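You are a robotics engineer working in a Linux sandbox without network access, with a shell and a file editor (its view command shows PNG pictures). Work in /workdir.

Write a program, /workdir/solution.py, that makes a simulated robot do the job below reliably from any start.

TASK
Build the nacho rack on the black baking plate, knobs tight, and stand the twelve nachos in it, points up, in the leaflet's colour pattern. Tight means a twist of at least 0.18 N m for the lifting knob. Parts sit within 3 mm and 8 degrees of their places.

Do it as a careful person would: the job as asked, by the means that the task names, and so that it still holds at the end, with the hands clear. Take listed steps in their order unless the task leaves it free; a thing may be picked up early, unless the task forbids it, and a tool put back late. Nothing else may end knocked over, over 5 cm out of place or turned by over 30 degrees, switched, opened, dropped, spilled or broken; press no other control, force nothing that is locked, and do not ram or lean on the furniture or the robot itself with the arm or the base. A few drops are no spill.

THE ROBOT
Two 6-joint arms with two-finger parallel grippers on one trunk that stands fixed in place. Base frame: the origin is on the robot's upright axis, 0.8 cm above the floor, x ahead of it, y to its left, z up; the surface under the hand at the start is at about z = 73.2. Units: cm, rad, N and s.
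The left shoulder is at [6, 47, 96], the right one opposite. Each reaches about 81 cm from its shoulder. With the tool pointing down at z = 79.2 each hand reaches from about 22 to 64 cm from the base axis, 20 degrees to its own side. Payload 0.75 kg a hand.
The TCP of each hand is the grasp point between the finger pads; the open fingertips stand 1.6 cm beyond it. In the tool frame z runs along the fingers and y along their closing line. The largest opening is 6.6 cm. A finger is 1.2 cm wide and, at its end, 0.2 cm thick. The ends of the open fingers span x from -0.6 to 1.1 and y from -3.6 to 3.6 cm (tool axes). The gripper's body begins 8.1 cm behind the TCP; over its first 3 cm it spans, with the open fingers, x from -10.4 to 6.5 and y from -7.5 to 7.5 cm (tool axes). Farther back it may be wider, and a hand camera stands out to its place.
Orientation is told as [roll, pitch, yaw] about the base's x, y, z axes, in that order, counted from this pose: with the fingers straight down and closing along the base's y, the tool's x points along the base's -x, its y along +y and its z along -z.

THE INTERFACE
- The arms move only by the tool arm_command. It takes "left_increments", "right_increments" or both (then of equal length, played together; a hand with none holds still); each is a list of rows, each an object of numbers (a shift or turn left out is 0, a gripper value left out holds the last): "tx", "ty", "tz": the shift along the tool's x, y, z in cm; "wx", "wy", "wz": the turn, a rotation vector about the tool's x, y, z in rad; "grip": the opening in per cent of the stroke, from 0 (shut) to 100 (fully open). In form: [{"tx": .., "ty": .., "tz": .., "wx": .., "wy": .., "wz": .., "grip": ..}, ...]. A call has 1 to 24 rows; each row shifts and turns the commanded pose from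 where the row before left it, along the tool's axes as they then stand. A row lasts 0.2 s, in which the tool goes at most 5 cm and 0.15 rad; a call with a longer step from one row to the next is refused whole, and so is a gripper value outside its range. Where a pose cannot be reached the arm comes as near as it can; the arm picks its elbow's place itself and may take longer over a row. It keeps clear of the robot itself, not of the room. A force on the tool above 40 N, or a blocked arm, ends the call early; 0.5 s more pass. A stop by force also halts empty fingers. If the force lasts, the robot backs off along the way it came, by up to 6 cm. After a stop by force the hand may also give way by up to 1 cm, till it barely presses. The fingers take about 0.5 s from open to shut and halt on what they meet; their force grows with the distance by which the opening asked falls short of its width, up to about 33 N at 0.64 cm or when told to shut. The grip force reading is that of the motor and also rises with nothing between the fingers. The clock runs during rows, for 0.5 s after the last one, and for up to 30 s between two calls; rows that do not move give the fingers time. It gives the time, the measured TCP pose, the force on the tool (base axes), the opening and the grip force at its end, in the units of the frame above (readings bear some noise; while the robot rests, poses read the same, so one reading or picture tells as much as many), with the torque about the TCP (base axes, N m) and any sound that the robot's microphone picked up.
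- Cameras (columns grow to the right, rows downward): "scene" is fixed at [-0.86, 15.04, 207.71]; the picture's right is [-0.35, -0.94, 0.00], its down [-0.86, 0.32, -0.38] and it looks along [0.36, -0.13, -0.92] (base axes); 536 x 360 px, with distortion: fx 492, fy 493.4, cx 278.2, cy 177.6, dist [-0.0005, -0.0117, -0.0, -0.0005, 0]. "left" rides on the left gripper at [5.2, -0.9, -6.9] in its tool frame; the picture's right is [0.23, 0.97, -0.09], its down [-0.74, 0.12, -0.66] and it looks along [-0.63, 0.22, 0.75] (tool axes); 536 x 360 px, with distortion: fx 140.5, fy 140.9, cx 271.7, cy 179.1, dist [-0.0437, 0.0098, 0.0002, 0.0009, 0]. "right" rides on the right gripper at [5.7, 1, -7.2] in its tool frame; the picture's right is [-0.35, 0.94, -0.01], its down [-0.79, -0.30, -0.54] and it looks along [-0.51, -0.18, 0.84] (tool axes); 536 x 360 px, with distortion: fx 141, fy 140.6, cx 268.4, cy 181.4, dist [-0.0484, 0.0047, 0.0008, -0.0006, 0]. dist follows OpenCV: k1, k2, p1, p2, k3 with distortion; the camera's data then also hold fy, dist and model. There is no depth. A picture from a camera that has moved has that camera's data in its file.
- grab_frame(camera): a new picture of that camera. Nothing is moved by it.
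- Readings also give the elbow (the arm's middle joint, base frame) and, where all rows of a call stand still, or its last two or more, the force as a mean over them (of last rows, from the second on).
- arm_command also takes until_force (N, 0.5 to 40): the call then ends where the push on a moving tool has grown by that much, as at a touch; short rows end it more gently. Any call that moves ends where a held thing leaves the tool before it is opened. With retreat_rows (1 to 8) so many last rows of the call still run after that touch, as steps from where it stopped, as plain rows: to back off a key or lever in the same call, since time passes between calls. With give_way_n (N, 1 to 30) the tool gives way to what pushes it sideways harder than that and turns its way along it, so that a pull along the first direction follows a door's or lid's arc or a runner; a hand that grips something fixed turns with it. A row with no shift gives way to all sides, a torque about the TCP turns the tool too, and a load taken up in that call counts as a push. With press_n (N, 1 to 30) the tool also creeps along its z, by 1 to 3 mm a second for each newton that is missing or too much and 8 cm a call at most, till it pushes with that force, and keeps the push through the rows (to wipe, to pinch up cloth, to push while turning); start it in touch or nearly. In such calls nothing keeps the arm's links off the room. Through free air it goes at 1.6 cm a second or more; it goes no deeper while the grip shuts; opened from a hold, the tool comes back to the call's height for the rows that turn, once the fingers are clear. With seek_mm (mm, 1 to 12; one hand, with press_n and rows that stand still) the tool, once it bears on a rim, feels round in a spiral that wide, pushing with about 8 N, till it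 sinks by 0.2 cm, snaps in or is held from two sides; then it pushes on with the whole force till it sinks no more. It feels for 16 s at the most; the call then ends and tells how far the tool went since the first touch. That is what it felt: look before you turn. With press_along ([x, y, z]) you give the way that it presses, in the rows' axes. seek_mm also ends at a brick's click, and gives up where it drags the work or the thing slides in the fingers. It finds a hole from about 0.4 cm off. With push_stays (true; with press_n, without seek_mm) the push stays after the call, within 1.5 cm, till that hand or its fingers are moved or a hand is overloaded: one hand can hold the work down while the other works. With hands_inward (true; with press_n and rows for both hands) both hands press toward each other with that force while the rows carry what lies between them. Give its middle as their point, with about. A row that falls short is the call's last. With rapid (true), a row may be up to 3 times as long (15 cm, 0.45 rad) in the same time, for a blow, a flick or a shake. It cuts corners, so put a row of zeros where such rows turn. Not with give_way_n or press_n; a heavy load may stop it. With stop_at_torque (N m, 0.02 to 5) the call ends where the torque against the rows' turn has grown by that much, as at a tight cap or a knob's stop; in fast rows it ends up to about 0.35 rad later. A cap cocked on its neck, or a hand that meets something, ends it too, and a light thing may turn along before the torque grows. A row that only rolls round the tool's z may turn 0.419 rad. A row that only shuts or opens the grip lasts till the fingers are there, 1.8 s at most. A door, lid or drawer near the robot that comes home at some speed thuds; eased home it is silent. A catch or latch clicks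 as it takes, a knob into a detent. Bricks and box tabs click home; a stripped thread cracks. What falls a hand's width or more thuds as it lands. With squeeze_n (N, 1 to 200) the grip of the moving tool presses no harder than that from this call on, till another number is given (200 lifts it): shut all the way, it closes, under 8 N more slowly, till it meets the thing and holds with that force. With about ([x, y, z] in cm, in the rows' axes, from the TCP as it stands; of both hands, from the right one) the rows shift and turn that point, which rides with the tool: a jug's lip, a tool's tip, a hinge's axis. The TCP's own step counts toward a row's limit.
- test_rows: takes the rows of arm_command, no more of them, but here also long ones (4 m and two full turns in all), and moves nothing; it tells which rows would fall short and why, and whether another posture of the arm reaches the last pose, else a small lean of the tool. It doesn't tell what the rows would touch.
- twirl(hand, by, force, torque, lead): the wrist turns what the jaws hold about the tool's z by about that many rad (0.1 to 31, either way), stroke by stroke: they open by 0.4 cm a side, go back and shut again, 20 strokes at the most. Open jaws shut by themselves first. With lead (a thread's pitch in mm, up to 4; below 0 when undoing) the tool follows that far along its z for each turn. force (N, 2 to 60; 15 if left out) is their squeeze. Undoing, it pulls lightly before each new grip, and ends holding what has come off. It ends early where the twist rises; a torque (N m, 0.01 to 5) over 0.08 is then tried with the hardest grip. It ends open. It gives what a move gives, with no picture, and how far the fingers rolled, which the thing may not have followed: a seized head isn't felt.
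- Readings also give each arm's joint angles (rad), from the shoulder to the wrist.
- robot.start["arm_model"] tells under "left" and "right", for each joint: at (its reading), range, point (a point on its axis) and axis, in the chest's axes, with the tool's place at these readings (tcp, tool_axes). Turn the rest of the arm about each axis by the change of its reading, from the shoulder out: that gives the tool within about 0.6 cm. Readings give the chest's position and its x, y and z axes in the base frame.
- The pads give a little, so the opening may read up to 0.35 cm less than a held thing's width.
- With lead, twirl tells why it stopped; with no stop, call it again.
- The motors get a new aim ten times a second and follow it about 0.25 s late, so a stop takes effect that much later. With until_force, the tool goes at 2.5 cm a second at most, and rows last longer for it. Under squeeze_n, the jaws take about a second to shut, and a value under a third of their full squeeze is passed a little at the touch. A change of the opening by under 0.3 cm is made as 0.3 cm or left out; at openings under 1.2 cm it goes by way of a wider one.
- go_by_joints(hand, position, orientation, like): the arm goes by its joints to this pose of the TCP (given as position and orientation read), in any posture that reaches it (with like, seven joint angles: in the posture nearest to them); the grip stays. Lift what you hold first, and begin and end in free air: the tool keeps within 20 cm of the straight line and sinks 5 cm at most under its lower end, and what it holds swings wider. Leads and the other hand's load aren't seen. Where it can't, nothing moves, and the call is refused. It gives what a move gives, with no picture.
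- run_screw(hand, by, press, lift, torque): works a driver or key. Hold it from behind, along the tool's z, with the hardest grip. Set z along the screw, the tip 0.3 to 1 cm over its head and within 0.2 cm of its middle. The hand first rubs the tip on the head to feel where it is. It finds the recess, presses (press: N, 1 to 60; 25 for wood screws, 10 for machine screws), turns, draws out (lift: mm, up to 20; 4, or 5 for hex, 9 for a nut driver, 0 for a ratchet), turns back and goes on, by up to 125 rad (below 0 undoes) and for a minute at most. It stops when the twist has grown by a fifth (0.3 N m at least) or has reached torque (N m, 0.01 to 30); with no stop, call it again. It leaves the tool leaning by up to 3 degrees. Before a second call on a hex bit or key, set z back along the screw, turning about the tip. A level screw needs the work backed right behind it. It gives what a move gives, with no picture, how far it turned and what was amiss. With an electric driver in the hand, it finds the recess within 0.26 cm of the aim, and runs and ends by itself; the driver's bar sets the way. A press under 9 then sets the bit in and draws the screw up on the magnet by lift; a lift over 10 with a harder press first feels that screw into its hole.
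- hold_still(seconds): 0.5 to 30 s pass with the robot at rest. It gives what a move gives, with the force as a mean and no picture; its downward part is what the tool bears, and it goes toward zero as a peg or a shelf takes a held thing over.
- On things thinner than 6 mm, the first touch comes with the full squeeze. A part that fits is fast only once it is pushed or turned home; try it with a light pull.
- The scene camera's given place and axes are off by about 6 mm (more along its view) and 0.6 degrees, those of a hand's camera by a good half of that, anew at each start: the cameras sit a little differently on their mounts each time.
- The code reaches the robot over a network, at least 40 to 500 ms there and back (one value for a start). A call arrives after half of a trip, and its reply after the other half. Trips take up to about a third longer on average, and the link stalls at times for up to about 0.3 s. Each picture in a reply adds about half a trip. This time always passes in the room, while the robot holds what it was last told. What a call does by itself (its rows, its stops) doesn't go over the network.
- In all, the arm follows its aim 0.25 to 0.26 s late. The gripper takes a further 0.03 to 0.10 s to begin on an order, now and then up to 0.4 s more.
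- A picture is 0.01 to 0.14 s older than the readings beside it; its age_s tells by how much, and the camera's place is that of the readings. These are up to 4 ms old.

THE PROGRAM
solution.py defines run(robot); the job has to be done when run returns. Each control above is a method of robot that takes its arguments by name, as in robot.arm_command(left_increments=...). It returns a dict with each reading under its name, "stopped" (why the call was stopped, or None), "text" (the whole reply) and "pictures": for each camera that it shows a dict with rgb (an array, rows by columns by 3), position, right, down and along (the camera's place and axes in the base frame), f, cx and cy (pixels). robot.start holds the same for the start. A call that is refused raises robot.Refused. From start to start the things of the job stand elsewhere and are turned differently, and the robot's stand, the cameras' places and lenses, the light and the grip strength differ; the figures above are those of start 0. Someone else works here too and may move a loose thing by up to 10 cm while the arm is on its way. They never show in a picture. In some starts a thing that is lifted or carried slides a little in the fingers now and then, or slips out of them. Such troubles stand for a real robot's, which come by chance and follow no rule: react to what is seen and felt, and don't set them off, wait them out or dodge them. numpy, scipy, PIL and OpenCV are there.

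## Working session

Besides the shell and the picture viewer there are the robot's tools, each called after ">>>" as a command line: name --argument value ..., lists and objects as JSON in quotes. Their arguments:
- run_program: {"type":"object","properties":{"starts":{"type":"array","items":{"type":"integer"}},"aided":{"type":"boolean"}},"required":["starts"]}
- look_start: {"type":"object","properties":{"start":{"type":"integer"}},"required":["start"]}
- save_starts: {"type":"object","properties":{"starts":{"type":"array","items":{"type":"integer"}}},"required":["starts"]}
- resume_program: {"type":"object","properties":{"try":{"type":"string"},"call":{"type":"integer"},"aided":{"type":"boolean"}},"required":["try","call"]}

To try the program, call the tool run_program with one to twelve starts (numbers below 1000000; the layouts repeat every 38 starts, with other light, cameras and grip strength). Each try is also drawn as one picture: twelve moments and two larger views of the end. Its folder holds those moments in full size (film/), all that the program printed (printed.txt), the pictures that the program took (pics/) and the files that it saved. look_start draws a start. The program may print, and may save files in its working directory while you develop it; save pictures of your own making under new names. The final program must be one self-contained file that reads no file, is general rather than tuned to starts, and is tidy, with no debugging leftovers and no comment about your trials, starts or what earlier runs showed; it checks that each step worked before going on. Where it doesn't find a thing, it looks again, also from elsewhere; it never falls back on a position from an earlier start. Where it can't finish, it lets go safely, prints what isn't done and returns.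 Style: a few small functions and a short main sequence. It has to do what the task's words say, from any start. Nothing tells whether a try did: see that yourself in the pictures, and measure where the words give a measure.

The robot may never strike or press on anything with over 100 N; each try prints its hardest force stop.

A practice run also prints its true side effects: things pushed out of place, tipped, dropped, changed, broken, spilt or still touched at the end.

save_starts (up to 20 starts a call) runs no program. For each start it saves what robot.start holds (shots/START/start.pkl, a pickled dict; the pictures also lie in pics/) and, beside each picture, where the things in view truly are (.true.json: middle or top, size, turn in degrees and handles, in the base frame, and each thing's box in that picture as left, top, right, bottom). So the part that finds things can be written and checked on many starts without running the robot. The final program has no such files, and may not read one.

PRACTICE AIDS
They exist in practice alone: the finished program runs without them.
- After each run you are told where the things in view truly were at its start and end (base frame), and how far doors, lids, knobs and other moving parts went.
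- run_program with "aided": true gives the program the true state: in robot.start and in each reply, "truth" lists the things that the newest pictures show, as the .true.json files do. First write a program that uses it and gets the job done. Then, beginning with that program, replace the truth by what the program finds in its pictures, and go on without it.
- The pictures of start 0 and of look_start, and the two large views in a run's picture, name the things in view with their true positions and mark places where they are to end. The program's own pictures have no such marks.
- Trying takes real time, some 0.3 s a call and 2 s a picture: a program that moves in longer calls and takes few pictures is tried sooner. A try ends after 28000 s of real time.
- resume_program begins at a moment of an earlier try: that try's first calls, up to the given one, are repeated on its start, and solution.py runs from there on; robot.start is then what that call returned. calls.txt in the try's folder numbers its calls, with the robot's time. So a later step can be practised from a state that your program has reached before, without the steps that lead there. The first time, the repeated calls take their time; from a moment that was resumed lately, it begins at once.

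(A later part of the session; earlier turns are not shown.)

```bash
cd /workdir; cat src/i_plan.py src/f_scene.py
```

```text
# ---------------------------------------------------------------- planning

REACH, HOVER, RELAY_COST = 59.9, 4.0, 3
LEANS = 10, -10, 19, -19, 26, -26
Way = collections.namedtuple("Way", "cost thing arm grasp place")  # A way without a place leads to the other hand.
NO_WAY = Way(np.inf, None, None, None, None)
cost_of = operator.itemgetter(0)


class Place:
    """Where a thing is to sit on a parent, how far it is guided on its way down, and which way round it goes."""

    def __init__(self, parent, local, depth=0.0, way_round=np.eye(4)):
        self.parent, self.local, self.depth, self.way_round = parent, local, depth, way_round

    @property
    def seat(self):
        return scaled(self.local, self.parent.size) if self.parent.shape else self.local

    @property
    def pose(self):
        return self.parent.pose @ self.seat

    def turns(self, thing):
        """The same place, in each of the ways round that are alike for a thing."""
        return [Place(self.parent, self.local, self.depth, self.way_round @ scaled(alike, thing.size))
                for alike in thing.shape.alike]

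    def foot(self, thing):
        """The upright frame on a thing that is to come onto this place."""
        return thing.pose @ inv(self.way_round)

    def miss(self, thing):
        """How far any corner of a thing is from where it belongs."""
        corners = np.array([(0, 0, 0), (0, 0, KNOB_TOP)]) if thing.shape is KNOB else thing.shape.corners
        off = scaled(inv(self.pose) @ thing.pose, 1 / thing.size)
        return min(norm(apply(off @ alike, corners) - corners, axis=1).max() for alike in thing.shape.alike)

    def blocked(self, thing):
        """Whether another loose part takes up the room that a thing needs here."""
        room = apply(self.pose @ self.way_round, thing.shape.surface[::3] * thing.size)
        return any(other.distance(room).min() < 0.15 for other in thing.world.all(RAIL, BAR, KNOB, *NACHOS)
                   if not (other is thing or other.fitted))

    def sitter(self, *shapes):
        return next((part for part in self.parent.parts if part.shape in shapes and part.fitted
                     and norm((part.local - self.seat)[:3, 3]) < 1), None)


def grasp_at(x, y, low, yaw, pitch, lean=0):
    """A pose of the tool with its pads at a spot and its fingertips down to a height; a lean tips its closing line."""
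    pose = downward(0, 0, 0, 0, pitch) @ shift(x=-0.27 * (pitch != 0), z=-1.0)
    pose = shift(z=-apply(pose, FINGERS[1].bodies[0])[:, 2].min()) @ pose
    return shift(x, y, low) @ turn(z=yaw * DEG) @ turn(x=lean * DEG) @ pose


def bites(shape, face):
    """How a shape that lies on one of its faces can be gripped, as a cost and the arguments of `grasp_at`."""
    spots, lows, yaw, pitches = [0], [(0, 0.5, 0)], 0, (0, -10, 10, -20, 20, -30, 30, 40, 50)
    y = apply(shape.faces[face], (0, 0, 2.2) if shape is KNOB else shape.middle)[1]
    if shape is RAIL:
        spots, lows = (-3, 0, 3, -6, -9, 6), lows + [(0.5, 0.8, lean) for lean in LEANS if not face]
    elif shape is BAR:
        spots, lows = (-2.5, 0, 2.5, -5.5, 5.5), {0: [(0, 0.2, 0), (3, 0.42, 10), (3, 0.42, -10)], 1: lows}.get(face, [])
    elif shape is KNOB:
        lows, yaw, pitches = lows if face else [(0, 0.8, 0)], 90, pitches + (-40, -50)
    elif face % 2:
        spots, lows, pitches = [0.15], [(0, 0.3, 0)], (0, 10, 20, 30)
    else:
        lows = [(cost + abs(lean) / 5, low, lean) for cost, low in ((0, 1.7), (1.8, 2.3), (3, 2.8)) for lean in (0, *LEANS) if not face]
    return [(cost + (pitch / 30) ** 2 + (max(abs(x + 1.5), 1.5) / 4) ** 2, (x, y, low, yaw, pitch, lean))
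            for x, (cost, low, lean), pitch in itertools.product(spots, lows, pitches)]


@functools.lru_cache(None)
def grasps(shape, size, faces=range(4)):
    """The ways to hold a shape, best first, as pairs of a cost and a pose of the tool."""
    plain = [(cost, scaled(inv(shape.faces[face]), size) @ grasp_at(x, y * size, *rest))
             for face in faces for cost, (x, y, *rest) in bites(shape, face)]
    return sorted(((cost, scaled(alike, size) @ grasp) for cost, grasp in plain for alike in shape.alike), key=cost_of)


def suits(grasp, shape, place):
    """Parts go into their places only from a square grip, and a knob only from the tool's axis."""
    if shape is KNOB:
        return not place.depth or grasp[2, 2] < -0.997 and norm(grasp[:2, 3]) < 0.3
    return not place.depth or abs(grasp[1, 1]) > 0.99


def by_edges(thing, grasp):
    return thing.shape in NACHOS and abs(grasp[1, 1]) < 0.5


def squared(thing, grasp):
    """The hold that a grasp ends in: a nacho that stands loose on the table turns square to the pads."""
    if thing.shape not in NACHOS or by_edges(thing, grasp) or thing.parent is not thing.world.table:
        return grasp
    axis = np.cross(grasp[:3, 1], (0, np.sign(grasp[1, 1]), 0))
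    return shift(grasp[0, 3], 0, grasp[2, 3]) @ turn(*axis * np.arcsin(norm(axis)) / (norm(axis) + 1e-9)) @ scaled(grasp, 0)


def thickness(thing, grasp):
    corners, line = thing.shape.corners * thing.size, grasp[:3, 1]
    return min(np.ptp(corners @ line), np.ptp(corners[:, abs(line).argmax()]))


def opening(thing, grasp):
    width = thickness(thing, grasp)
    return round(2.2 + 3 * norm(grasp[::2, 1]) if width < 0.6 else width + 1.6, 1)


def cells_of(points):
    index = np.int32((points[..., :2] - CELLS[0, 0, :2]) / CELL + 0.5).clip(0, np.array(CELLS.shape[:2]) - 1)
    return index[..., 0], index[..., 1]


def relief(world, without=()):
    """The heights of all that stands on the table, a little widened."""
    heights = world.hills.copy()
    for thing in world.things:
        if not (thing.held or thing in without):
            points = thing.points
            np.maximum.at(heights, cells_of(points), points[:, 2] - world.level)
    return cv2.dilate(heights, np.ones((3, 3))) + world.level


def clearance(heights, points):
    return (points[:, 2] - heights[cells_of(points)]).min()


@functools.lru_cache(50)
def hand_points(width):
    return np.vstack([HAND_ROOM] + [FINGERS[side].surface + (0, side * width / 2, 0) for side in (1, -1)])


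def within_reach(arm, pose):
    wrist = arm.wrist(pose)
    return norm(wrist) < REACH + 1.5 and wrist[2] > -12


def strain(arm, pose, heights, width):
    """The cost of bringing a hand to a pose; infinite where it is out of reach or something is in the way."""
    if not within_reach(arm, pose) or clearance(heights, apply(pose, hand_points(width))) < 0:
        return np.inf
    angles = arm.angles_for(pose)
    told = arm.pose_of(angles)
    far = norm(arm.wrist(told) + (0, 0, 2))
    if far > REACH or far < 22 or angles[1] > 1.2 or not 0.35 < angles[4] < 2.1 or abs(angles[3::2]).max() > 2.9:
        return np.inf
    if told[0, 3] < 40 and (apply(told, hand_points(width))[:, ::2] < arm.world.keep_out).all(1).any():
        return np.inf
    mishaps = sum(norm((pose - failed) * (5, 5, 5, 0.6)) < 1 for failed in arm.world.mishaps)
    return mishaps + (max(far - 57, 0) / 3) ** 2 + 0.05 * angles[5] ** 2 + 0.3 * angles[3] ** 2


def holds_at(world, thing, pose, heights):
    """The ways in which a thing could be taken at a pose, as cost, arm and grasp, best first."""
    holds = []
    for arm in world.arms:
        ways = ((cost + 8 * abs(pose[2] @ grasp[:, 1]) + strain(arm, pose @ grasp, heights, opening(thing, grasp)), arm, grasp)
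                for cost, grasp in grasps(thing.shape, round(thing.size, 2)) if within_reach(arm, pose @ grasp))
        holds += itertools.islice((way for way in ways if way[0] < np.inf), 60)
    return sorted(holds, key=cost_of)


def holds_of(world, thing):
    held = [(0, arm, inv(thing.local)) for arm in world.arms if arm.load is thing]
    return held or holds_at(world, thing, thing.pose, relief(world, [thing]))


def best_way(thing, holds, place, heights):
    """The cheapest way to set a thing on a place with one of some holds."""
    best, choices = NO_WAY, [(turned, turned.pose @ turned.way_round) for turned in place.turns(thing)]
    for cost, arm, grasp in [] if place.blocked(thing) else holds:
        hold = squared(thing, grasp)
        for turned, pose in choices:
            if cost < best.cost and suits(hold, thing.shape, place) and within_reach(arm, pose @ hold):
                way = Way(cost + strain(arm, pose @ hold, heights, opening(thing, hold)), thing, arm, grasp, turned)
                best = min(best, way, key=cost_of)
    return best


def free_spots(world, thing, kept_free=np.False_, face=0):
    """Places on the table with room for a thing, the nearest to it and to the middle of the work first."""
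    free = np.uint8((relief(world, [thing]) < world.level + 0.1) & world.surface & ~kept_free)
    room, lying = cv2.distanceTransform(free, cv2.DIST_L2, 3) * CELL, scaled(thing.shape.faces[face], thing.size)
    spots = grid(np.arange(24, 62, 2.0), np.arange(-44, 45, 2.0), [0])
    border, found = apply(lying, np.vstack(thing.shape.skins)[::3] * thing.size), []
    for yaw in [-90 * DEG] if thing.shape is KNOB else np.arange(0, 360 if face else 180, 15) * DEG:
        least = room[cells_of(spots[:, None] + apply(turn(z=yaw), border))].min(1)
        cost = norm(spots - thing.middle * (1, 1, 0), axis=1) / 2 + norm(spots - (36, 0, 0), axis=1) - 6 * least.clip(0, 4)
        found += [(cost[k], *spots[k], yaw) for k in np.flatnonzero(least > 1.5)]
    chosen = []
    for _, *spot, yaw in sorted(found):
        if all(norm(place.local[:3, 3] - spot) > 5 for place in chosen):
            chosen.append(Place(world.table, shift(*spot) @ turn(z=yaw), 0, lying))
            yield chosen[-1]


def free_slots(world, but_for=None):
    """The empty slots in the rack, from the near row on and but for those of one colour, and those in the boards."""
    places = [place for shape, place in nacho_places(world)[::-1] if shape is not but_for and len(world.plate.parts) > 3]
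    places += [Place(board, slot, 1.0) for board in world.all(BOARD) for slot in BOARD_SLOTS]
    return [place for place in places if not place.sitter(*NACHOS)]


def way_aside(world, thing, kept_free=np.False_):
    """The best way to lay a thing somewhere on the table, upright if it can be, from where it is easy to take again."""
    holds, heights, best = holds_of(world, thing), relief(world, [thing]), NO_WAY
    for face in (0, 1, 3, 2):
        for k, spot in enumerate(itertools.islice(free_spots(world, thing, kept_free, face), 20 * (best is NO_WAY))):
            way = best_way(thing, holds, spot, heights)
            if way.cost + 0.2 * k < best.cost:
                again = holds_at(world, thing, shift(x=-0.7) @ spot.pose @ spot.way_round, heights) + [(9,)]
                best = min(best, way._replace(cost=way.cost + 0.2 * k + 2 * again[0][0]), key=cost_of)
    return best


def offer(giver, hold, grasp, widths):
    """The cost and the pose at which a thing is easiest to hold for both hands at once."""
    across = (grasp - hold)[:3, 2] * giver.side
    halfway = across / norm(across) + (0, 1, 0)
    centred = turn(*halfway * np.pi / norm(halfway)) @ shift(*-(hold + grasp)[:3, 3] / 2)
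    middle, heights = shift(36, 0, giver.world.level + 18), relief(giver.world) + 2
    poses = [middle @ turn(*lean) @ spin @ centred for lean in grid((-0.3, 0, 0.3), [0], (-0.4, 0, 0.4)) for spin in turns(1, 16)]
    return min(((strain(giver, pose @ hold, heights, widths[0]) + strain(giver.other, pose @ grasp, heights, widths[1]), pose)
                for pose in poses), key=cost_of)


def meeting(giver, thing, hold):
    """The cost, the thing's pose and the grasp with which the other hand can take over a thing by its top."""
    width, meetings = opening(thing, hold), [(np.inf, None, None)]
    hand = cKDTree(apply(hold, np.vstack([hand_points(thickness(thing, hold)), hand_points(width)])))
    for cost, grasp in grasps(thing.shape, round(thing.size, 2), (0,)):
        if len(meetings) < 5 and grasp[:3, 2] @ hold[:3, 2] < 0.5 and abs(grasp[2, 1]) < 0.1:
            gap = hand.query(apply(grasp, hand_points(opening(thing, grasp))), distance_upper_bound=2)[0].min()
            if gap > 0.55:
                effort, pose = offer(giver, hold, grasp, (width, opening(thing, grasp)))
                meetings.append((cost + effort + 2 / gap, pose, grasp))
    return min(meetings, key=cost_of)


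def way_to(world, thing, places, relayed):
    """The best way for a thing to one of some places, or else its first leg, to where the thing can be taken anew."""
    holds, heights = holds_of(world, thing), relief(world, [thing])
    places = [place for place in places if place.miss(thing) < 1] or places
    best = min((best_way(thing, holds, place, heights) for place in places), key=cost_of)
    stops = free_slots(world, thing.shape) if thing.shape in NACHOS else free_spots(world, thing)
    for stop in itertools.islice(stops, 24 if relayed and holds else 0):
        leg = best_way(thing, holds, stop, heights)
        cost = leg.cost + RELAY_COST * (1 + (stop.parent.shape is BOARD))
        if cost + 0.5 < best.cost:
            again = holds_at(world, thing, stop.pose, heights)
            cost += min(best_way(thing, again, place, heights).cost for place in places)
            best = min(best, leg._replace(cost=cost), key=cost_of)
    if relayed and best is NO_WAY and not thing.upright:
        ways = [Way(cost + meeting(arm, thing, hold)[0], thing, arm, hold, None) for cost, arm, hold in holds[:6]]
        aside = way_aside(world, thing)
        best = min([best, *ways, aside._replace(cost=aside.cost + 20)], key=cost_of)
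    return best


# ---------------------------------------------------------------- what lies on the table

IN_SLOT = (0.1, 0.03, 0.02, 2 * DEG, 0.3 * DEG, 0.7 * DEG)
IN_HAND = (0.08, 0.03, 0.08, 1 * DEG, 1 * DEG, 0.7 * DEG)
PLAY_LYING = np.diag(spread(0.7, 0, 0, 6) ** 2)
PLAY_SEATED = np.diag(spread(0.2, 0.3, 5, 3) ** 2)
PLAY_HELD = np.diag(np.square((0.5, 0.04, 0.4, 1.5 * DEG, 8 * DEG, 0.7 * DEG)))


class World(Filter):
    """The arms and the things, kept up to date from pictures."""

    def __init__(self, robot):
        super().__init__()
        self.robot, self.reply = robot, robot.start
        self.table = self.add(None, shift(z=74), (0, 0, 0.8, 0, 0, 0))
        self.arms = [Arm(self, name, robot.start) for name in ("left", "right")]
        self.plate, *_ = [self.add(None, np.eye(4), np.zeros(6), shape) for shape in COUNTS for _ in range(COUNTS[shape])]
        self.hills, self.keep_out = np.zeros(CELLS.shape[:2], np.float32), np.array(PLATFORM)
        self.homes, self.leaning, self.mishaps = {}, [], []

    def call(self, control, **arguments):
        self.reply = control(**arguments)
        self.refresh()
        return self.reply

    def refresh(self):
        """Puts the arms as they stand now."""
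        for arm in self.arms:
            arm.read(self.reply)

    def drive(self, paths, **options):
        """Leads the arms' commands through lists of poses, all in the same time."""
        count = max(map(len, paths.values()))
        rows = {arm.name + "_increments": arm.rows([path[k * len(path) // count] for k in range(count)])
                for arm, path in paths.items()}
        for first in range(0, count, 24):
            part = {name: steps[first:first + 24] for name, steps in rows.items()}
            reply = self.call(self.robot.arm_command, **part, **options)
            stopped = reply["stopped"] or next((key for key in reply if "out of reach" in key), None)
            if stopped:
                for arm in paths:
                    arm.command = arm.reading
                self.keep_out += 0.7 * ("robot's body" in reply["text"])
                raise Trouble(stopped)

    def shoot(self, arm):
        return View(arm, self.robot.grab_frame(camera=arm.name)["pictures"][arm.name])

    def look(self, arm, *keen):
        for thing in keen:
            thing.loosen(self.play(thing) / 1000)
        arm.tool.loosen(np.diag(WOBBLE ** 2) / 10)
        view = self.shoot(arm)
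        self.see(view, keen=keen)
        return view

    @property
    def level(self):
        return self.table.pose[2, 3]

    def all(self, *shapes):
        return [node for shape in shapes for node in self.nodes if node.shape is shape and node.found]

    def lost(self, *shapes):
        return [node for node in self.nodes if node.shape in shapes and not node.parent]

    @property
    def things(self):
        return self.all(*COLOURS)

    def play(self, thing):
        """The covariance of the ways in which a thing can come to shift."""
        if thing.held:
            carry = adjoint(inv(thing.local))
            return carry @ PLAY_HELD @ carry.T * thing.shape.scales
        return PLAY_LYING if thing.parent is self.table and thing.local[2, 2] > 0.9999 else PLAY_SEATED

    def see(self, view, things=None, keen=()):
        """Matches whatever has not yet been matched in a view; things in `keen` are sought more widely."""
        view.enter()
        fingers = view.arm.fingers if view.arm.width > 4 else []
        for node in fingers + (things or self.things):
            near = norm(node.middle - view.pose[:3, 3]) < min(50, 23 * node.shape.radius) and not node.fitted
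            edge_on = node is view.arm.load and node.pinched
            if near and not edge_on and not (node in view.matches and view.matches[node].sound):
                view.matches[node] = self.track(view, node, node in keen)
                view.pose = view.arm.camera.pose

    def screen(self, view, node):
        """A function that tells which points of a node are hidden from a view."""
        eye, middle, bodies = view.pose[:3, 3], node.middle, []
        for other in self.nodes:
            if other.shape and other.found and off_line(other.middle, eye, middle) < other.shape.radius + node.shape.radius + 1:
                into = np.diag([1 / other.size] * 3 + [1]) @ inv(other.pose)
                own = other is node or other.fitted and other.parent is node
                bodies += [(into, planes + (0, 0, 0, 0.04 if own else -0.09)) for planes in other.shape.planes]

        def hidden(points, beyond=0.3):
            points = points + beyond * (eye - points) / norm(eye - points, axis=1)[:, None]
            return np.any([crossed(planes, apply(into, eye), apply(into, points)) for into, planes in bodies], axis=0)
        return hidden

    def track(self, view, node, keen):
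        rows, sure = self.relation(node, view.arm.camera)
        play, hidden = np.pad(self.play(node), (0, 1)), self.screen(view, node)
        match = Match(view, node, 2 * sure + 0.01 * play, hidden)
        if match.count and (keen or match.quality < 0.5):
            wide = Match(view, node, 2 * sure + play, hidden)
            if wide.quality > max(0.6, match.quality + 0.03) and wide.sound:
                match = wide
        if match.sound:
            if match.quality > 0.6 and match.evidence(sure + play) > match.evidence(sure) + 5:
                node.loosen(play[:6, :6])
            self.update(rows, match.information, match.pull)
        return match
```

```bash
cd /workdir && python exp/chk.py 037 2>&1 | cut -c1-250 | head -60; grep -n "TROUBLE\|CARRY\|!!" runs/037_start14/trace.txt | cut -c1-200 | head -30
```

```text
037_start14 EXC Cap() calls 1175 t 2600 cpu 688
     finds 18 372 stopped in row 6 (right hand): the held thing left the t; 458 no bar can be brought to its place; 553 no bar can be brought to its place; 654 no bar can be brought to its place; 749 no bar can be brought to its place; 845 no bar can
037_start15 The rack is built and loaded. calls 1098 t 1604 cpu 44 | nachos 9/9 off 0.27 0.18 z -0.1..-0.1 tilt [90, 90, 91]
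     finds 3  
037_start22 The rack is built and loaded. calls 1056 t 1672 cpu 48 | nachos 10/10 off 0.14 0.08 z -0.1..-0.1 tilt [90, 90, 90]
     finds 3  
037_start27 The rack is built and loaded. calls 1044 t 1300 cpu 50 | nachos 10/10 off 0.20 0.15 z -0.1..-0.1 tilt [90, 90, 90]
     finds 2  
037_start28 The rack is built and loaded. calls 1061 t 1339 cpu 50 | nachos 12/12 off 0.19 0.19 z -0.1..-0.0 tilt [90, 90, 90]
     finds 3 116 the rail is not where it was 
037_start29 The rack is built and loaded. calls 1075 t 1247 cpu 48 | nachos 9/9 off 0.21 0.16 z -0.0..-0.0 tilt [90, 90, 90]
     finds 3  
037_start30 The rack is built and loaded. calls 1205 t 1564 cpu 46 | nachos 9/9 off 0.21 0.10 z -0.2..-0.2 tilt [90, 90, 90]
     finds 3  
037_start31 The rack is built and loaded. calls 867 t 1083 cpu 36 | nachos 9/9 off 0.19 0.12 z -0.1..-0.1 tilt [90, 90, 90]
     finds 2  
037_start33 Not done: a bar is not in its place; a knob is not in its place; a knob is not in its plac
     finds 15 96 stopped in row 6 (right hand): the held thing left the to; 205 the rail is not where it was; 417 stopped in row 8 (left hand): the held thing left the to; 540 stopped in row 9 (right hand): the held thing left the t; 602 the bar is n
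037_start34 The rack is built and loaded. calls 1555 t 2376 cpu 146 | nachos 9/9 off 0.18 0.14 z -0.1..-0.0 tilt [90, 90, 90]
     finds 12 510 the knob is not where it was; 607 no knob can be brought to its place; 701 no knob can be brought to its place; 795 no knob can be brought to its place; 889 no knob can be brought to its place; 1061 the plate is not where it was 
037_start36 The rack is built and loaded. calls 959 t 1175 cpu 43 | nachos 10/10 off 0.29 0.08 z -0.1..-0.1 tilt [90, 90, 90]
     finds 2  
037_start37 The rack is built and loaded. calls 1132 t 1377 cpu 45 | nachos 10/10 off 0.25 0.13 z -0.1..-0.1 tilt [90, 90, 90]
     finds 3 95 stopped in row 8 (right hand): the held thing left the to; 125 stopped in row 15 (right hand): the held thing left the  
33:60 t116 CARRY rail [38.39 -6.40 73.82] to [30.00 -26.00 73.82] right 0.48 [-0.00 0.00 2.03] [0.00 0.00 -1.00]
53:84 t150 CARRY rail [27.95 -15.42 73.84] to [44.00 -40.00 73.84] right 0.66 [-0.00 0.00 2.03] [0.00 0.00 -1.00]
76:111 t184 CARRY rail [41.39 24.02 73.84] to [42.00 32.00 73.84] left 0.78 [0.00 -0.00 2.03] [-0.00 0.00 -1.00]
122:170 t263 CARRY rail [44.03 -39.91 73.88] to [34.76 3.08 74.63] right 0.15 [-3.00 0.00 2.03] [0.00 0.00 -1.00]
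154:202 t307 CARRY rail [29.98 -25.95 73.87] to [38.68 1.82 74.62] right 0.16 [-3.00 0.00 2.03] [0.00 0.00 -1.00]
177:224 t342 !! stopped in row 3 (right hand): it sank and bears again, or is held from two sides; the commanded pose is now the measured one ()
185:229 t348 CARRY rail [30.82 12.23 73.86] to [42.55 0.41 74.61] left 0.39 [2.91 -0.00 2.15] [-0.17 0.00 -0.98]
216:260 t389 CARRY rail [42.07 31.91 73.85] to [46.45 -1.01 74.60] left 1.41 [3.09 -0.00 2.22] [-0.34 0.00 -0.94]
248:291 t428 CARRY bar [49.40 32.08 73.88] to [44.28 11.08 76.36] left 0.24 [0.00 -0.00 1.73] [-0.00 0.00 -1.00]
282:324 t469 CARRY bar [44.32 11.00 76.79] to [44.30 11.11 76.37] left 0.24 [-0.00 0.00 1.73] [0.00 0.00 -1.00]
321:358 t523 CARRY bar [59.91 -37.91 73.89] to [37.13 -8.93 76.37] right 0.29 [-0.00 0.00 1.73] [0.00 0.00 -1.00]
332:372 t546 !! stopped in row 6 (right hand): the held thing left the tool; the commanded pose is now the measured one ()
333:372 t546 TROUBLE stopped in row 6 (right hand): the held thing left the tool; the commanded pose is now the measured one
583:458 t756 TROUBLE no bar can be brought to its place
833:553 t991 TROUBLE no bar can be brought to its place
1083:654 t1275 TROUBLE no bar can be brought to its place
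1333:749 t1500 TROUBLE no bar can be brought to its place
1583:845 t1749 TROUBLE no bar can be brought to its place
1833:929 t1969 TROUBLE no bar can be brought to its place
2083:1024 t2208 TROUBLE no bar can be brought to its place
2333:1107 t2415 TROUBLE no bar can be brought to its place
```

```bash
cd /workdir && cat src/g_find.py src/h_survey.py
```

```text
# ---------------------------------------------------------------- finding things

CELL = 0.3
CELLS = np.stack(np.meshgrid(np.arange(12, 90, CELL), np.arange(-54, 63, CELL), [0], indexing="ij"), -1)[:, :, 0]


def balance(world, views):
    """Sets each camera's gains so that the table has its usual green."""
    for arm in world.arms:
        colours = []
        for view in (view for view in views if view.arm is arm):
            view.enter()
            pixels = view.pixels(grid(range(30, 62), range(-36, 46), [world.level]))
            colours.append(view.sample(pixels[None])[0, view.shows(pixels, view.cover(arm.fingers))])
        colours = np.vstack(colours) / arm.gain + 1
        colours = colours[colours[:, 1] > 30]
        green = colours[:, 1] / colours[:, 0] + 0.3 * np.minimum(colours[:, 1] / colours[:, 2], 1.4)
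        low, high = np.percentile(green, (60, 92))
        arm.gain = np.float32((0.78, 1.0, 0.8) / np.median(colours[(green >= low) & (green <= high)], axis=0))


def top_map(world, views, colour, height):
    """How like a colour the cells at a height over the table look, as a mean over the views that show them."""
    points, total, weights = apply(world.table.pose @ shift(z=height), CELLS), 0, 0.03
    for view in views:
        view.enter()
        pixels, sight = view.pixels(points), view.pose[:3, 3] - points
        shown = view.shows(pixels, view.cover(view.arm.fingers + world.things, points[0, 0, 2] - 0.2))
        weight = shown * (sight[..., 2] * 25 / (sight ** 2).sum(-1)) ** 2
        total, weights = total + weight * likeness(view.hues(pixels), colour), weights + weight
    return np.float32(total / weights)


def candidates(world, cells, height, shape, rest):
    """Poses on the table, best first, at which a map of some height is high within a shape and low around it."""
    reach = int(norm(apply(rest, shape.corners)[:, :2], axis=1).max() * world.scale / CELL) + 6
    patch = grid(*[np.arange(-reach, reach + 1) * CELL / world.scale] * 2, [height]).reshape(2 * reach + 1, -1, 3)
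    yaws, scores = np.arange(-90, 90.01, 200 if shape is KNOB else 35 / shape.radius) * DEG, []
    for yaw in yaws:
        outside = shape.distance(apply(inv(turn(z=yaw) @ rest), patch))
        inner, outer = outside < 0.1, abs(outside - 0.9) < 0.45
        scores.append(cv2.filter2D(cells, -1, inner / inner.sum() - outer / outer.sum()))
    best, yaws = np.max(scores, 0) * (0.65 * world.surface + 0.35 * world.open), yaws[np.argmax(scores, 0)]
    while best.max() > 0.12:
        cell = np.unravel_index(best.argmax(), best.shape)
        pose = shift(*CELLS[cell]) @ turn(z=yaws[cell]) @ rest
        yield pose
        best[(shape.distance(apply(inv(pose), CELLS)) < 1) & (norm(CELLS - CELLS[cell], axis=-1) < 4)] = 0


def map_table(world, views):
    """Notes the table's outline, and its open part. Whatever is neither bare table nor a known thing counts as a steep hill."""
    bare = top_map(world, views, TABLE_COLOUR, 0) > 0.3
    for thing in world.things:
        bare |= thing.distance(apply(world.table.pose, CELLS + (0, 0, 0.5))) < 1.5
    bare = cv2.morphologyEx(np.uint8(bare), cv2.MORPH_OPEN, np.ones((7, 7)))
    hull = cv2.convexHull(cv2.findNonZero(bare)) if bare.any() else np.zeros((1, 2), np.int32)
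    bare = cv2.morphologyEx(bare, cv2.MORPH_CLOSE, np.ones((5, 5)))
    world.surface = cv2.fillConvexPoly(np.zeros_like(bare), hull, 1)
    unknown = (1 - bare) & (world.surface | (CELLS[..., 0] > 55) & (CELLS[..., 1] > -30))
    world.hills = (cv2.distanceTransform(unknown, cv2.DIST_L2, 3) * CELL * 2).clip(0, 30)
    world.open = world.surface & (cv2.distanceTransform(np.uint8(world.hills < 8), cv2.DIST_L2, 3) * CELL > 5.4)
    world.hills[CELLS[..., 0] < 19] = 0
    world.hills[CELLS[..., 0] < 16] = PLATFORM[1] - world.level


def evidence(world, views, thing, enough):
    """Matches a thing in all views, and tells by how much more than a given share of its edges they bear it out."""
    views = sorted(views, key=lambda view: norm(view.pose[:3, 3] - thing.middle))
    for view in views:
        view.matches.pop(thing, None)
    for view in views * 2:
        world.see(view, [thing])
    matches = [view.matches[thing] for view in views if thing in view.matches]
    weights = np.array([match.count * match.share for match in matches]) * any(match.sound for match in matches)
    trace("  confirm", thing.shape.name, thing.middle, thing.pose[2, :3], weights @ [match.quality for match in matches] / (weights.sum() + 3), weights.sum())
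    return weights @ [match.quality - enough for match in matches] - 3 * enough


def confirm(world, views, thing, enough=None):
    """Gives a thing up as lost unless the views bear it out."""
    saved = world.save()
    if evidence(world, views, thing, enough or ENOUGH[thing.shape]) < 0:
        world.restore(saved)
        thing.lose()


def find(world, views, shape, rest=np.eye(4), colour=None):
    """Looks for the lost things of a shape among those that stand upright on the table."""
    if not world.lost(shape):
        return
    height, wide = min(shape.bodies[0][:, 2].max(), 2.3), 0.25 + shape.radius / 25
    cells = top_map(world, views, colour or COLOURS[shape], height * world.scale) ** 0.7
    poses = (pose for pose in candidates(world, cells, height, shape, rest)
             if all(other.distance(apply(world.table.pose @ pose, shape.middle)) > 0.1 for other in world.things))
    for pose in itertools.islice(poses, 24):
        for thing in world.lost(shape)[:1]:
            thing.put(world.table, pose, spread(wide, 0, 0, 2 + 25 / shape.radius))
            confirm(world, views, thing)


def face_hues(world, views, nacho):
    """The colour of a nacho's face against that of its board, as a weighted median over the views."""
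    rows = [np.zeros((4, 1)) + [[0], [0], [0], [0.02]]]
    for view in views:
        view.enter()
        sight = apply(inv(nacho.pose), view.pose[:3, 3])
        points = apply(nacho.pose, np.array([(-0.7, 0, 1.8), (0.7, 0, 1.8), (0, 0, 2), (0, 0, 2.4)]) * nacho.size)
        wood = apply(nacho.parent.pose, grid([0], (-4, -2, 0, 2, 4), [1.5]) * nacho.size)
        wood = wood[view.within(view.pixels(wood)) & ~world.screen(view, nacho.parent)(wood)]
        if len(wood):
            shown = view.within(view.pixels(points)) & ~world.screen(view, nacho)(points, 1.2)
            hues = np.squeeze(view.hues(view.pixels(points)[None])) - np.median(view.hues(view.pixels(wood)[None]), axis=2)
            rows.append(np.vstack([hues, shown * (25 * sight[1] / (sight @ sight)) ** 2]))
    *hues, weights = np.hstack(rows)
    return [np.sort(hue)[np.searchsorted(np.cumsum(weights[np.argsort(hue)]), weights.sum() / 2)] for hue in hues]


def find_slotted_nachos(world, views, board):
    """Shares the lost nachos out among a board's slots by their colours; slots may stay empty."""
    lost = world.lost(*NACHOS)
    probes = [Node(world, board, scaled(slot, board.size), np.zeros(6), RED) for slot in BOARD_SLOTS]
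    world.nodes += probes
    hues = [face_hues(world, views, probe) for probe in probes]
    del world.nodes[-len(probes):]
    means, widths = zip(*[SLOT_COLOURS[nacho.shape] for nacho in lost], *[SLOT_COLOURS[None]] * len(probes))
    for slot, k in zip(*linear_sum_assignment(norm((np.array(hues)[:, None] - means) / widths, axis=2))):
        trace("  slot", np.array(hues[slot]), k < len(lost) and lost[k].shape.name)
        if k < len(lost):
            lost[k].fit(board, probes[slot].local)


# ---------------------------------------------------------------- the survey

# Where the left hand looks from: x, y, height over the table, yaw and pitch. The right hand mirrors it.
LOOKOUTS = ((34, 38, 19, -60, 0), (54, 36, 20, -85, 10), (58, 36, 22, 0, 30), (52, 22, 21, -10, 25), (47, 9, 21, -60, 20),
            (40, 10, 20, -10, 15), (27, 6, 20, -70, 0), (28, 14, 20, 0, -5), (28, 22, 20, 70, 0), (31, 38, 20, 10, 0))
MORE_LOOKOUTS = ((44, 45, 16, -30, 10), (50, 30, 16, -130, 0), (44, 16, 16, -120, 10), (32, 6, 16, -130, 15),
                 (28, 22, 16, -90, 0), (32, 38, 16, -140, 10))


def rest_pose(world, arm):
    return downward(34, 36 * arm.side, world.level + 22, -60 * arm.side)


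def look_round(world, lookouts):
    views = []
    for arm in world.arms:
        for x, y, height, yaw, pitch in lookouts:
            arm.move(downward(x, y * arm.side, world.level + height, yaw * arm.side, pitch))
            views.append(world.shoot(arm))
        arm.move(rest_pose(world, arm))
    return views


def recheck(world, views):
    """Gives up as lost whatever is no longer where it was. Nachos in the rack are always looked for anew."""
    for thing in world.things:
        if thing.shape in NACHOS and (thing.parent is world.plate or not thing.found):
            thing.lose()
        elif thing.found and not (thing.fitted or thing.held):
            thing.loosen(world.play(thing) / 4)
            confirm(world, views, thing)


def find_racked_nachos(world, views):
    """Tries the lost nachos in the slots that are meant for their colour."""
    for shape, place in nacho_places(world):
        if world.lost(shape) and not place.sitter(*NACHOS):
            nacho = world.lost(shape)[0]
            nacho.put(world.plate, place.seat, IN_SLOT)
            confirm(world, views, nacho)
            trace("  racked", nacho.found and step_of(inv(place.pose) @ nacho.pose))
            settle(world, nacho)


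def settle(world, nacho):
    """Notes it if a nacho stands level, with both of its lower corners in a slot."""
    for place in free_slots(world) if nacho.found and nacho.shape in NACHOS else []:
        corners = apply(shift(z=0.4) @ inv(place.pose) @ nacho.pose, nacho.shape.corners * nacho.size)
        slope = min(abs(nacho.pose[2] @ alike[:, 0]) for alike in nacho.shape.alike)
        if (abs(corners) < (3.4, 0.7, 1.0)).all(1).mean() > 0.6 and slope < 7 * DEG:
            nacho.fit(place.parent, place.seat)


def inspect_rack(world):
    """Looks closely at the nachos that do not seem to sit right in the rack."""
    for nacho in world.all(*NACHOS):
        if nacho.parent is world.plate and not nacho.fitted:
            nacho.loosen(PLAY_SEATED)
            look_closely(world, nacho.middle)
            trace("INSPECT", nacho.local[:3, 3], nacho.local[2, :3])
            settle(world, nacho)


def lean_of(nacho, views):
    """The lean in its slot at which a nacho's top best fills its outline in the views."""
    inner = [(x * (NACHO_TOP - z), 0, z) for x, z in grid((-0.4, 0, 0.4), np.linspace(2.2, 3.9, 6))]
    halo = [(x * (NACHO_TOP + 1 - z), 0, z) for x, z in grid((-0.575, 0.575), np.linspace(3, 4.8, 4))]
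    leans, fill = np.arange(-14, 15) * DEG, 0
    points = np.array([apply(nacho.pose @ turn(x=lean), np.multiply(inner + halo, nacho.size)) for lean in leans])
    for view in views:
        view.enter()
        pixels, sight = view.pixels(points), apply(inv(nacho.pose), view.pose[:3, 3])
        inside, outside = np.split(likeness(view.hues(pixels), COLOURS[nacho.shape], 1.25), [len(inner)], 1)
        weight = view.shows(pixels, view.cover(view.arm.fingers)).all() * norm(sight[::2]) ** 2 / norm(sight) ** 6
        fill += weight * (inside.mean(1) - 0.8 * outside.mean(1))
    return leans[np.argmax(fill - 1e-12 * abs(leans))]


def find_all(world, views):
    balance(world, views)
    recheck(world, views)
    map_table(world, views)
    boards = world.lost(BOARD)
    find(world, views, PLATE, rest=turn(z=-90 * DEG), colour=world.plate.parts and RACK_COLOUR)
    find(world, views, BOARD)
    map_table(world, views)
    for shape in (RAIL, BAR, KNOB):
        find(world, views, shape)
    if world.plate.found and world.plate.parts:
        find_racked_nachos(world, views)
    for board in boards:
        if board.found:
            find_slotted_nachos(world, views, board)
    for view in views:
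        world.see(view)
    world.leaning = [place for shape, place in nacho_places(world)
                     if world.plate.found and place.sitter(shape) and abs(lean_of(place.sitter(shape), views)) > 5.5 * DEG]
    map_table(world, views)
    world.refresh()
    trace("FOUND", [len(world.all(shape)) for shape in COUNTS], world.scale, len(world.leaning))


def survey(world):
    """Looks over the whole table, then closely at what may be a missing part, and once more from elsewhere if need be."""
    views = []
    for lookouts in (LOOKOUTS, MORE_LOOKOUTS):
        if not views or world.lost(*COUNTS):
            views += look_round(world, lookouts)
            find_all(world, views)
            inspect_rack(world)
            for shapes in KINDRED:
                if world.lost(*shapes) and not world.lost(PLATE, BOARD):
                    find_strays(world, views, shapes)


# ---------------------------------------------------------------- parts that lie anyhow

VOXEL = 0.25
KINDRED = (RAIL, BAR), (KNOB, RED), (GREEN,), (YELLOW,)  # Shapes of much the same colour.


def stray_picture(world, view, shapes):
    """How like some kindred shapes each pixel looks, leaving out the known ones. Yellow is a little greener than wood."""
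    hues = view.hues(np.dstack(np.meshgrid(*map(np.arange, view.size))))
    like, greenness = np.max([likeness(hues, COLOURS[shape], 1.15) for shape in shapes], 0), -hues[0] - hues[1]
    for wood in (view.cover([board]) > 0 for board in world.all(BOARD) if YELLOW in shapes):
        greener = greenness - np.median(np.append(greenness[wood & (hues[2] > -0.6)], 0.3))
        like[wood] = (likeness(hues, COLOURS[YELLOW], 1.7) * (abs(greener - 0.27) < 0.15))[wood]
    return np.float32(like * (cv2.dilate(view.cover(world.all(*shapes)), None) == 0))


def stray_likeness(world, views, shapes, points):
    """How like some kindred shapes points look, as a mean over the views that show them against the open table."""
    total, weights = 0, 0.05
    for view in views:
        view.enter()
        pixels, sight = np.float32(view.pixels(points)), view.pose[:3, 3] - points
        ground = points - sight * (points[..., 2:] - world.level) / sight[..., 2:].clip(1)
        weight = view.shows(pixels, view.cover(view.arm.fingers)) * world.open[cells_of(ground)] * (25 / norm(sight, axis=-1)) ** 4
        total += weight * cv2.remap(stray_picture(world, view, shapes), pixels, None, cv2.INTER_LINEAR)
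        weights += weight
    world.refresh()
    return total / weights


def stray_spots(world, views, shapes):
    """Points over the open table, best first, where a colour shows that no known thing accounts for."""
    layers = np.array([apply(world.table.pose @ shift(z=height), CELLS) for height in (0.4, 1.6, 3, 5)])
    scores = np.array([cv2.GaussianBlur(stray_likeness(world, views, shapes, layer), (0, 0), 1.5) for layer in layers])
    while world.lost(*shapes) and scores.max() > 0.12:
        spot = layers[np.unravel_index(scores.argmax(), scores.shape)]
        trace("SPOT", shapes[-1].name, spot, scores.max())
        yield spot
        scores[norm((layers - spot)[..., :2], axis=-1) < shapes[-1].radius + 1] = 0
        for thing in world.all(*shapes):
            scores[thing.distance(layers) < 1.5] = 0


def lookout(world, eye, spot, heights):
    """The cost, the arm and the pose of its tool that are best for a look at a spot from a point."""
    choices = [(np.inf, None, None)]
    for arm, yaw, pitch in itertools.product(world.arms, range(0, 360, 30), (-15, 0, 20, 40)):
        camera = downward(0, 0, 0, yaw, pitch) @ arm.mount
        camera[:3, 3] = eye
        pose, facing = camera @ inv(arm.mount), camera[:3, 2] @ (spot - eye) / norm(spot - eye)
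        if facing > 0.72 and not arm.load:
            choices.append((strain(arm, pose, heights, 6.6) + abs(pitch) / 40 - facing - arm.side * spot[1] / 5, arm, pose))
    return min(choices, key=cost_of)


def look_closely(world, spot):
    heights, views = relief(world) + 2, []
    eyes = [apply(side, (8, 0, max(spot[2] + 13, world.level + 17))) + spot * (1, 1, 0) for side in turns(2, 5)]
    lookouts = [lookout(world, eye, spot, heights) for eye in eyes]
    for arm in world.arms:
        for pose in sorted((pose for _, chosen, pose in lookouts if chosen is arm), key=lambda pose: arm.angles(pose)[5]):
            hop(arm, pose)
            views.append(world.look(arm))
        make_way(world)
    return views


def fit_stray(thing, face, spot, volume):
    """The pose near one of a thing's faces at which it best fills a volume of likeness round a spot."""
    chance, corners = np.random.default_rng(0), thing.shape.corners
    points = chance.uniform(corners.min(0) - 1, corners.max(0) + 1, (6000, 3))
    outside, lying = thing.shape.distance(points), scaled(face, 0) @ shift(*-thing.shape.middle * thing.size)
    inner, halo = (apply(lying, points[chosen][:120] * thing.size) for chosen in (outside < 0, abs(outside - 0.7) < 0.3))
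    stride = np.r_[1, 1, 1, np.minimum(1 / thing.shape.radius, (1, 0.3)), 0.3]
    trials = chance.standard_normal((3000, 6)) * stride
    trials[:, 3] = chance.uniform(-90, 90, len(trials)) * DEG
    trials[:, :3] -= Rotation.from_euler("ZYX", trials[:, 3:]).apply(chance.choice(inner, len(trials)))

    def filled(points):
        at = Rotation.from_euler("ZYX", trials[:, 3:]).as_matrix() @ points.T + trials[:, :3, None]
        index = np.int32(at.swapaxes(1, 2) / VOXEL + np.divide(volume.shape, 2)).clip(0, np.subtract(volume.shape, 1))
        return volume[tuple(index.T)].mean(0)

    for width in np.geomspace(0.7, 0.06, 14):
        best = trials[np.argsort(0.4 * filled(halo) - filled(inner) + 0.1 * (trials[:, 4:] ** 2).sum(1))[:20]]
        trials = np.vstack([best, np.repeat(best, 25, 0) + chance.standard_normal((500, 6)) * stride * width])
    return shift(*spot + best[0, :3]) @ turn(*Rotation.from_euler("ZYX", best[0, 3:]).as_rotvec()) @ lying


def stray_poses(world, views, shapes, spot):
    """For a lost thing of each shape and for each of its faces, the likeliest pose on the table near a spot."""
    reach = 1.6 * max(shape.radius for shape in shapes) + 1.5
    across, up = (np.arange(-count, count + 1) * VOXEL for count in (int(reach / VOXEL), 18))
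    points = spot + np.stack(np.meshgrid(across, across, up, indexing="ij"), -1)
    volume = stray_likeness(world, views, shapes, points.reshape(len(across), -1, 3)).reshape(points.shape[:3]) ** 2
    floor = cv2.erode(relief(world, world.all(RAIL, BAR, KNOB, *NACHOS)), np.ones((7, 7)))
    volume[points[..., 2] < floor[cells_of(points)] - 0.15] = -0.3
    return [(thing, inv(world.table.pose) @ fit_stray(thing, face, spot, volume))
            for shape in shapes for thing in world.lost(shape)[:1] for face in shape.faces]


def level_out(thing):
    """Takes a thing that is nearly level to be quite so."""
    axis = thing.local[:3, abs(thing.local[2, :3]).argmax()]
    middle, corners = apply(thing.local, thing.shape.middle * thing.size), thing.shape.corners
    level = shift(*middle) @ turn(*np.cross(axis, (0, 0, np.sign(axis[2])))) @ shift(*-middle) @ thing.local
    if norm(apply(level, corners) - apply(thing.local, corners), axis=1).max() < 0.25:
        thing.put(thing.parent, level, spread(0.15, 0.15, 0, 5 / thing.shape.radius))


def place_stray(world, views, shapes, spot):
    """Finds out which lost thing lies near a spot, if any, and how."""
    views, trials = sorted(views, key=lambda view: norm(view.pose[:3, 3] - spot))[:8], []
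    for thing, pose in stray_poses(world, views, shapes, spot):
        saved, doubt = world.save(), np.r_[0.3, 0.3, 0.3, 0.15, [0.4 / thing.shape.radius] * 2]
        thing.put(world.table, pose, doubt)
        trials.append((evidence(world, views, thing, 0.55), thing, thing.local, doubt / 2))
        world.restore(saved)
        thing.lose()
    _, thing, pose, doubt = max(trials, key=cost_of)
    thing.put(world.table, pose, doubt)
    level_out(thing)
    confirm(world, views, thing, 0.4 if thing.shape in NACHOS else 0.6)
    if thing.found and sum((nacho.distance(thing.points) < 0.4).mean() > 0.7 for nacho in world.all(*NACHOS)) > 1:
        thing.lose()
    settle(world, thing)
    trace("STRAY", thing.shape.name, thing.found and (thing.middle, thing.pose[2, :3]))


def find_strays(world, views, shapes):
    """Looks closely at the spots where lost things may lie, and adds to the views."""
    for spot in itertools.islice(stray_spots(world, views, shapes), len(world.lost(*shapes)) + 2):
        views += look_closely(world, spot)
        for shape in (shape for shape in shapes if shape not in NACHOS):
            find(world, views, shape)
        if world.lost(*shapes) and all(thing.distance(spot) > 1 for thing in world.all(*shapes)):
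            place_stray(world, views, shapes, spot)
        world.refresh()
    map_table(world, views)
    world.refresh()
```

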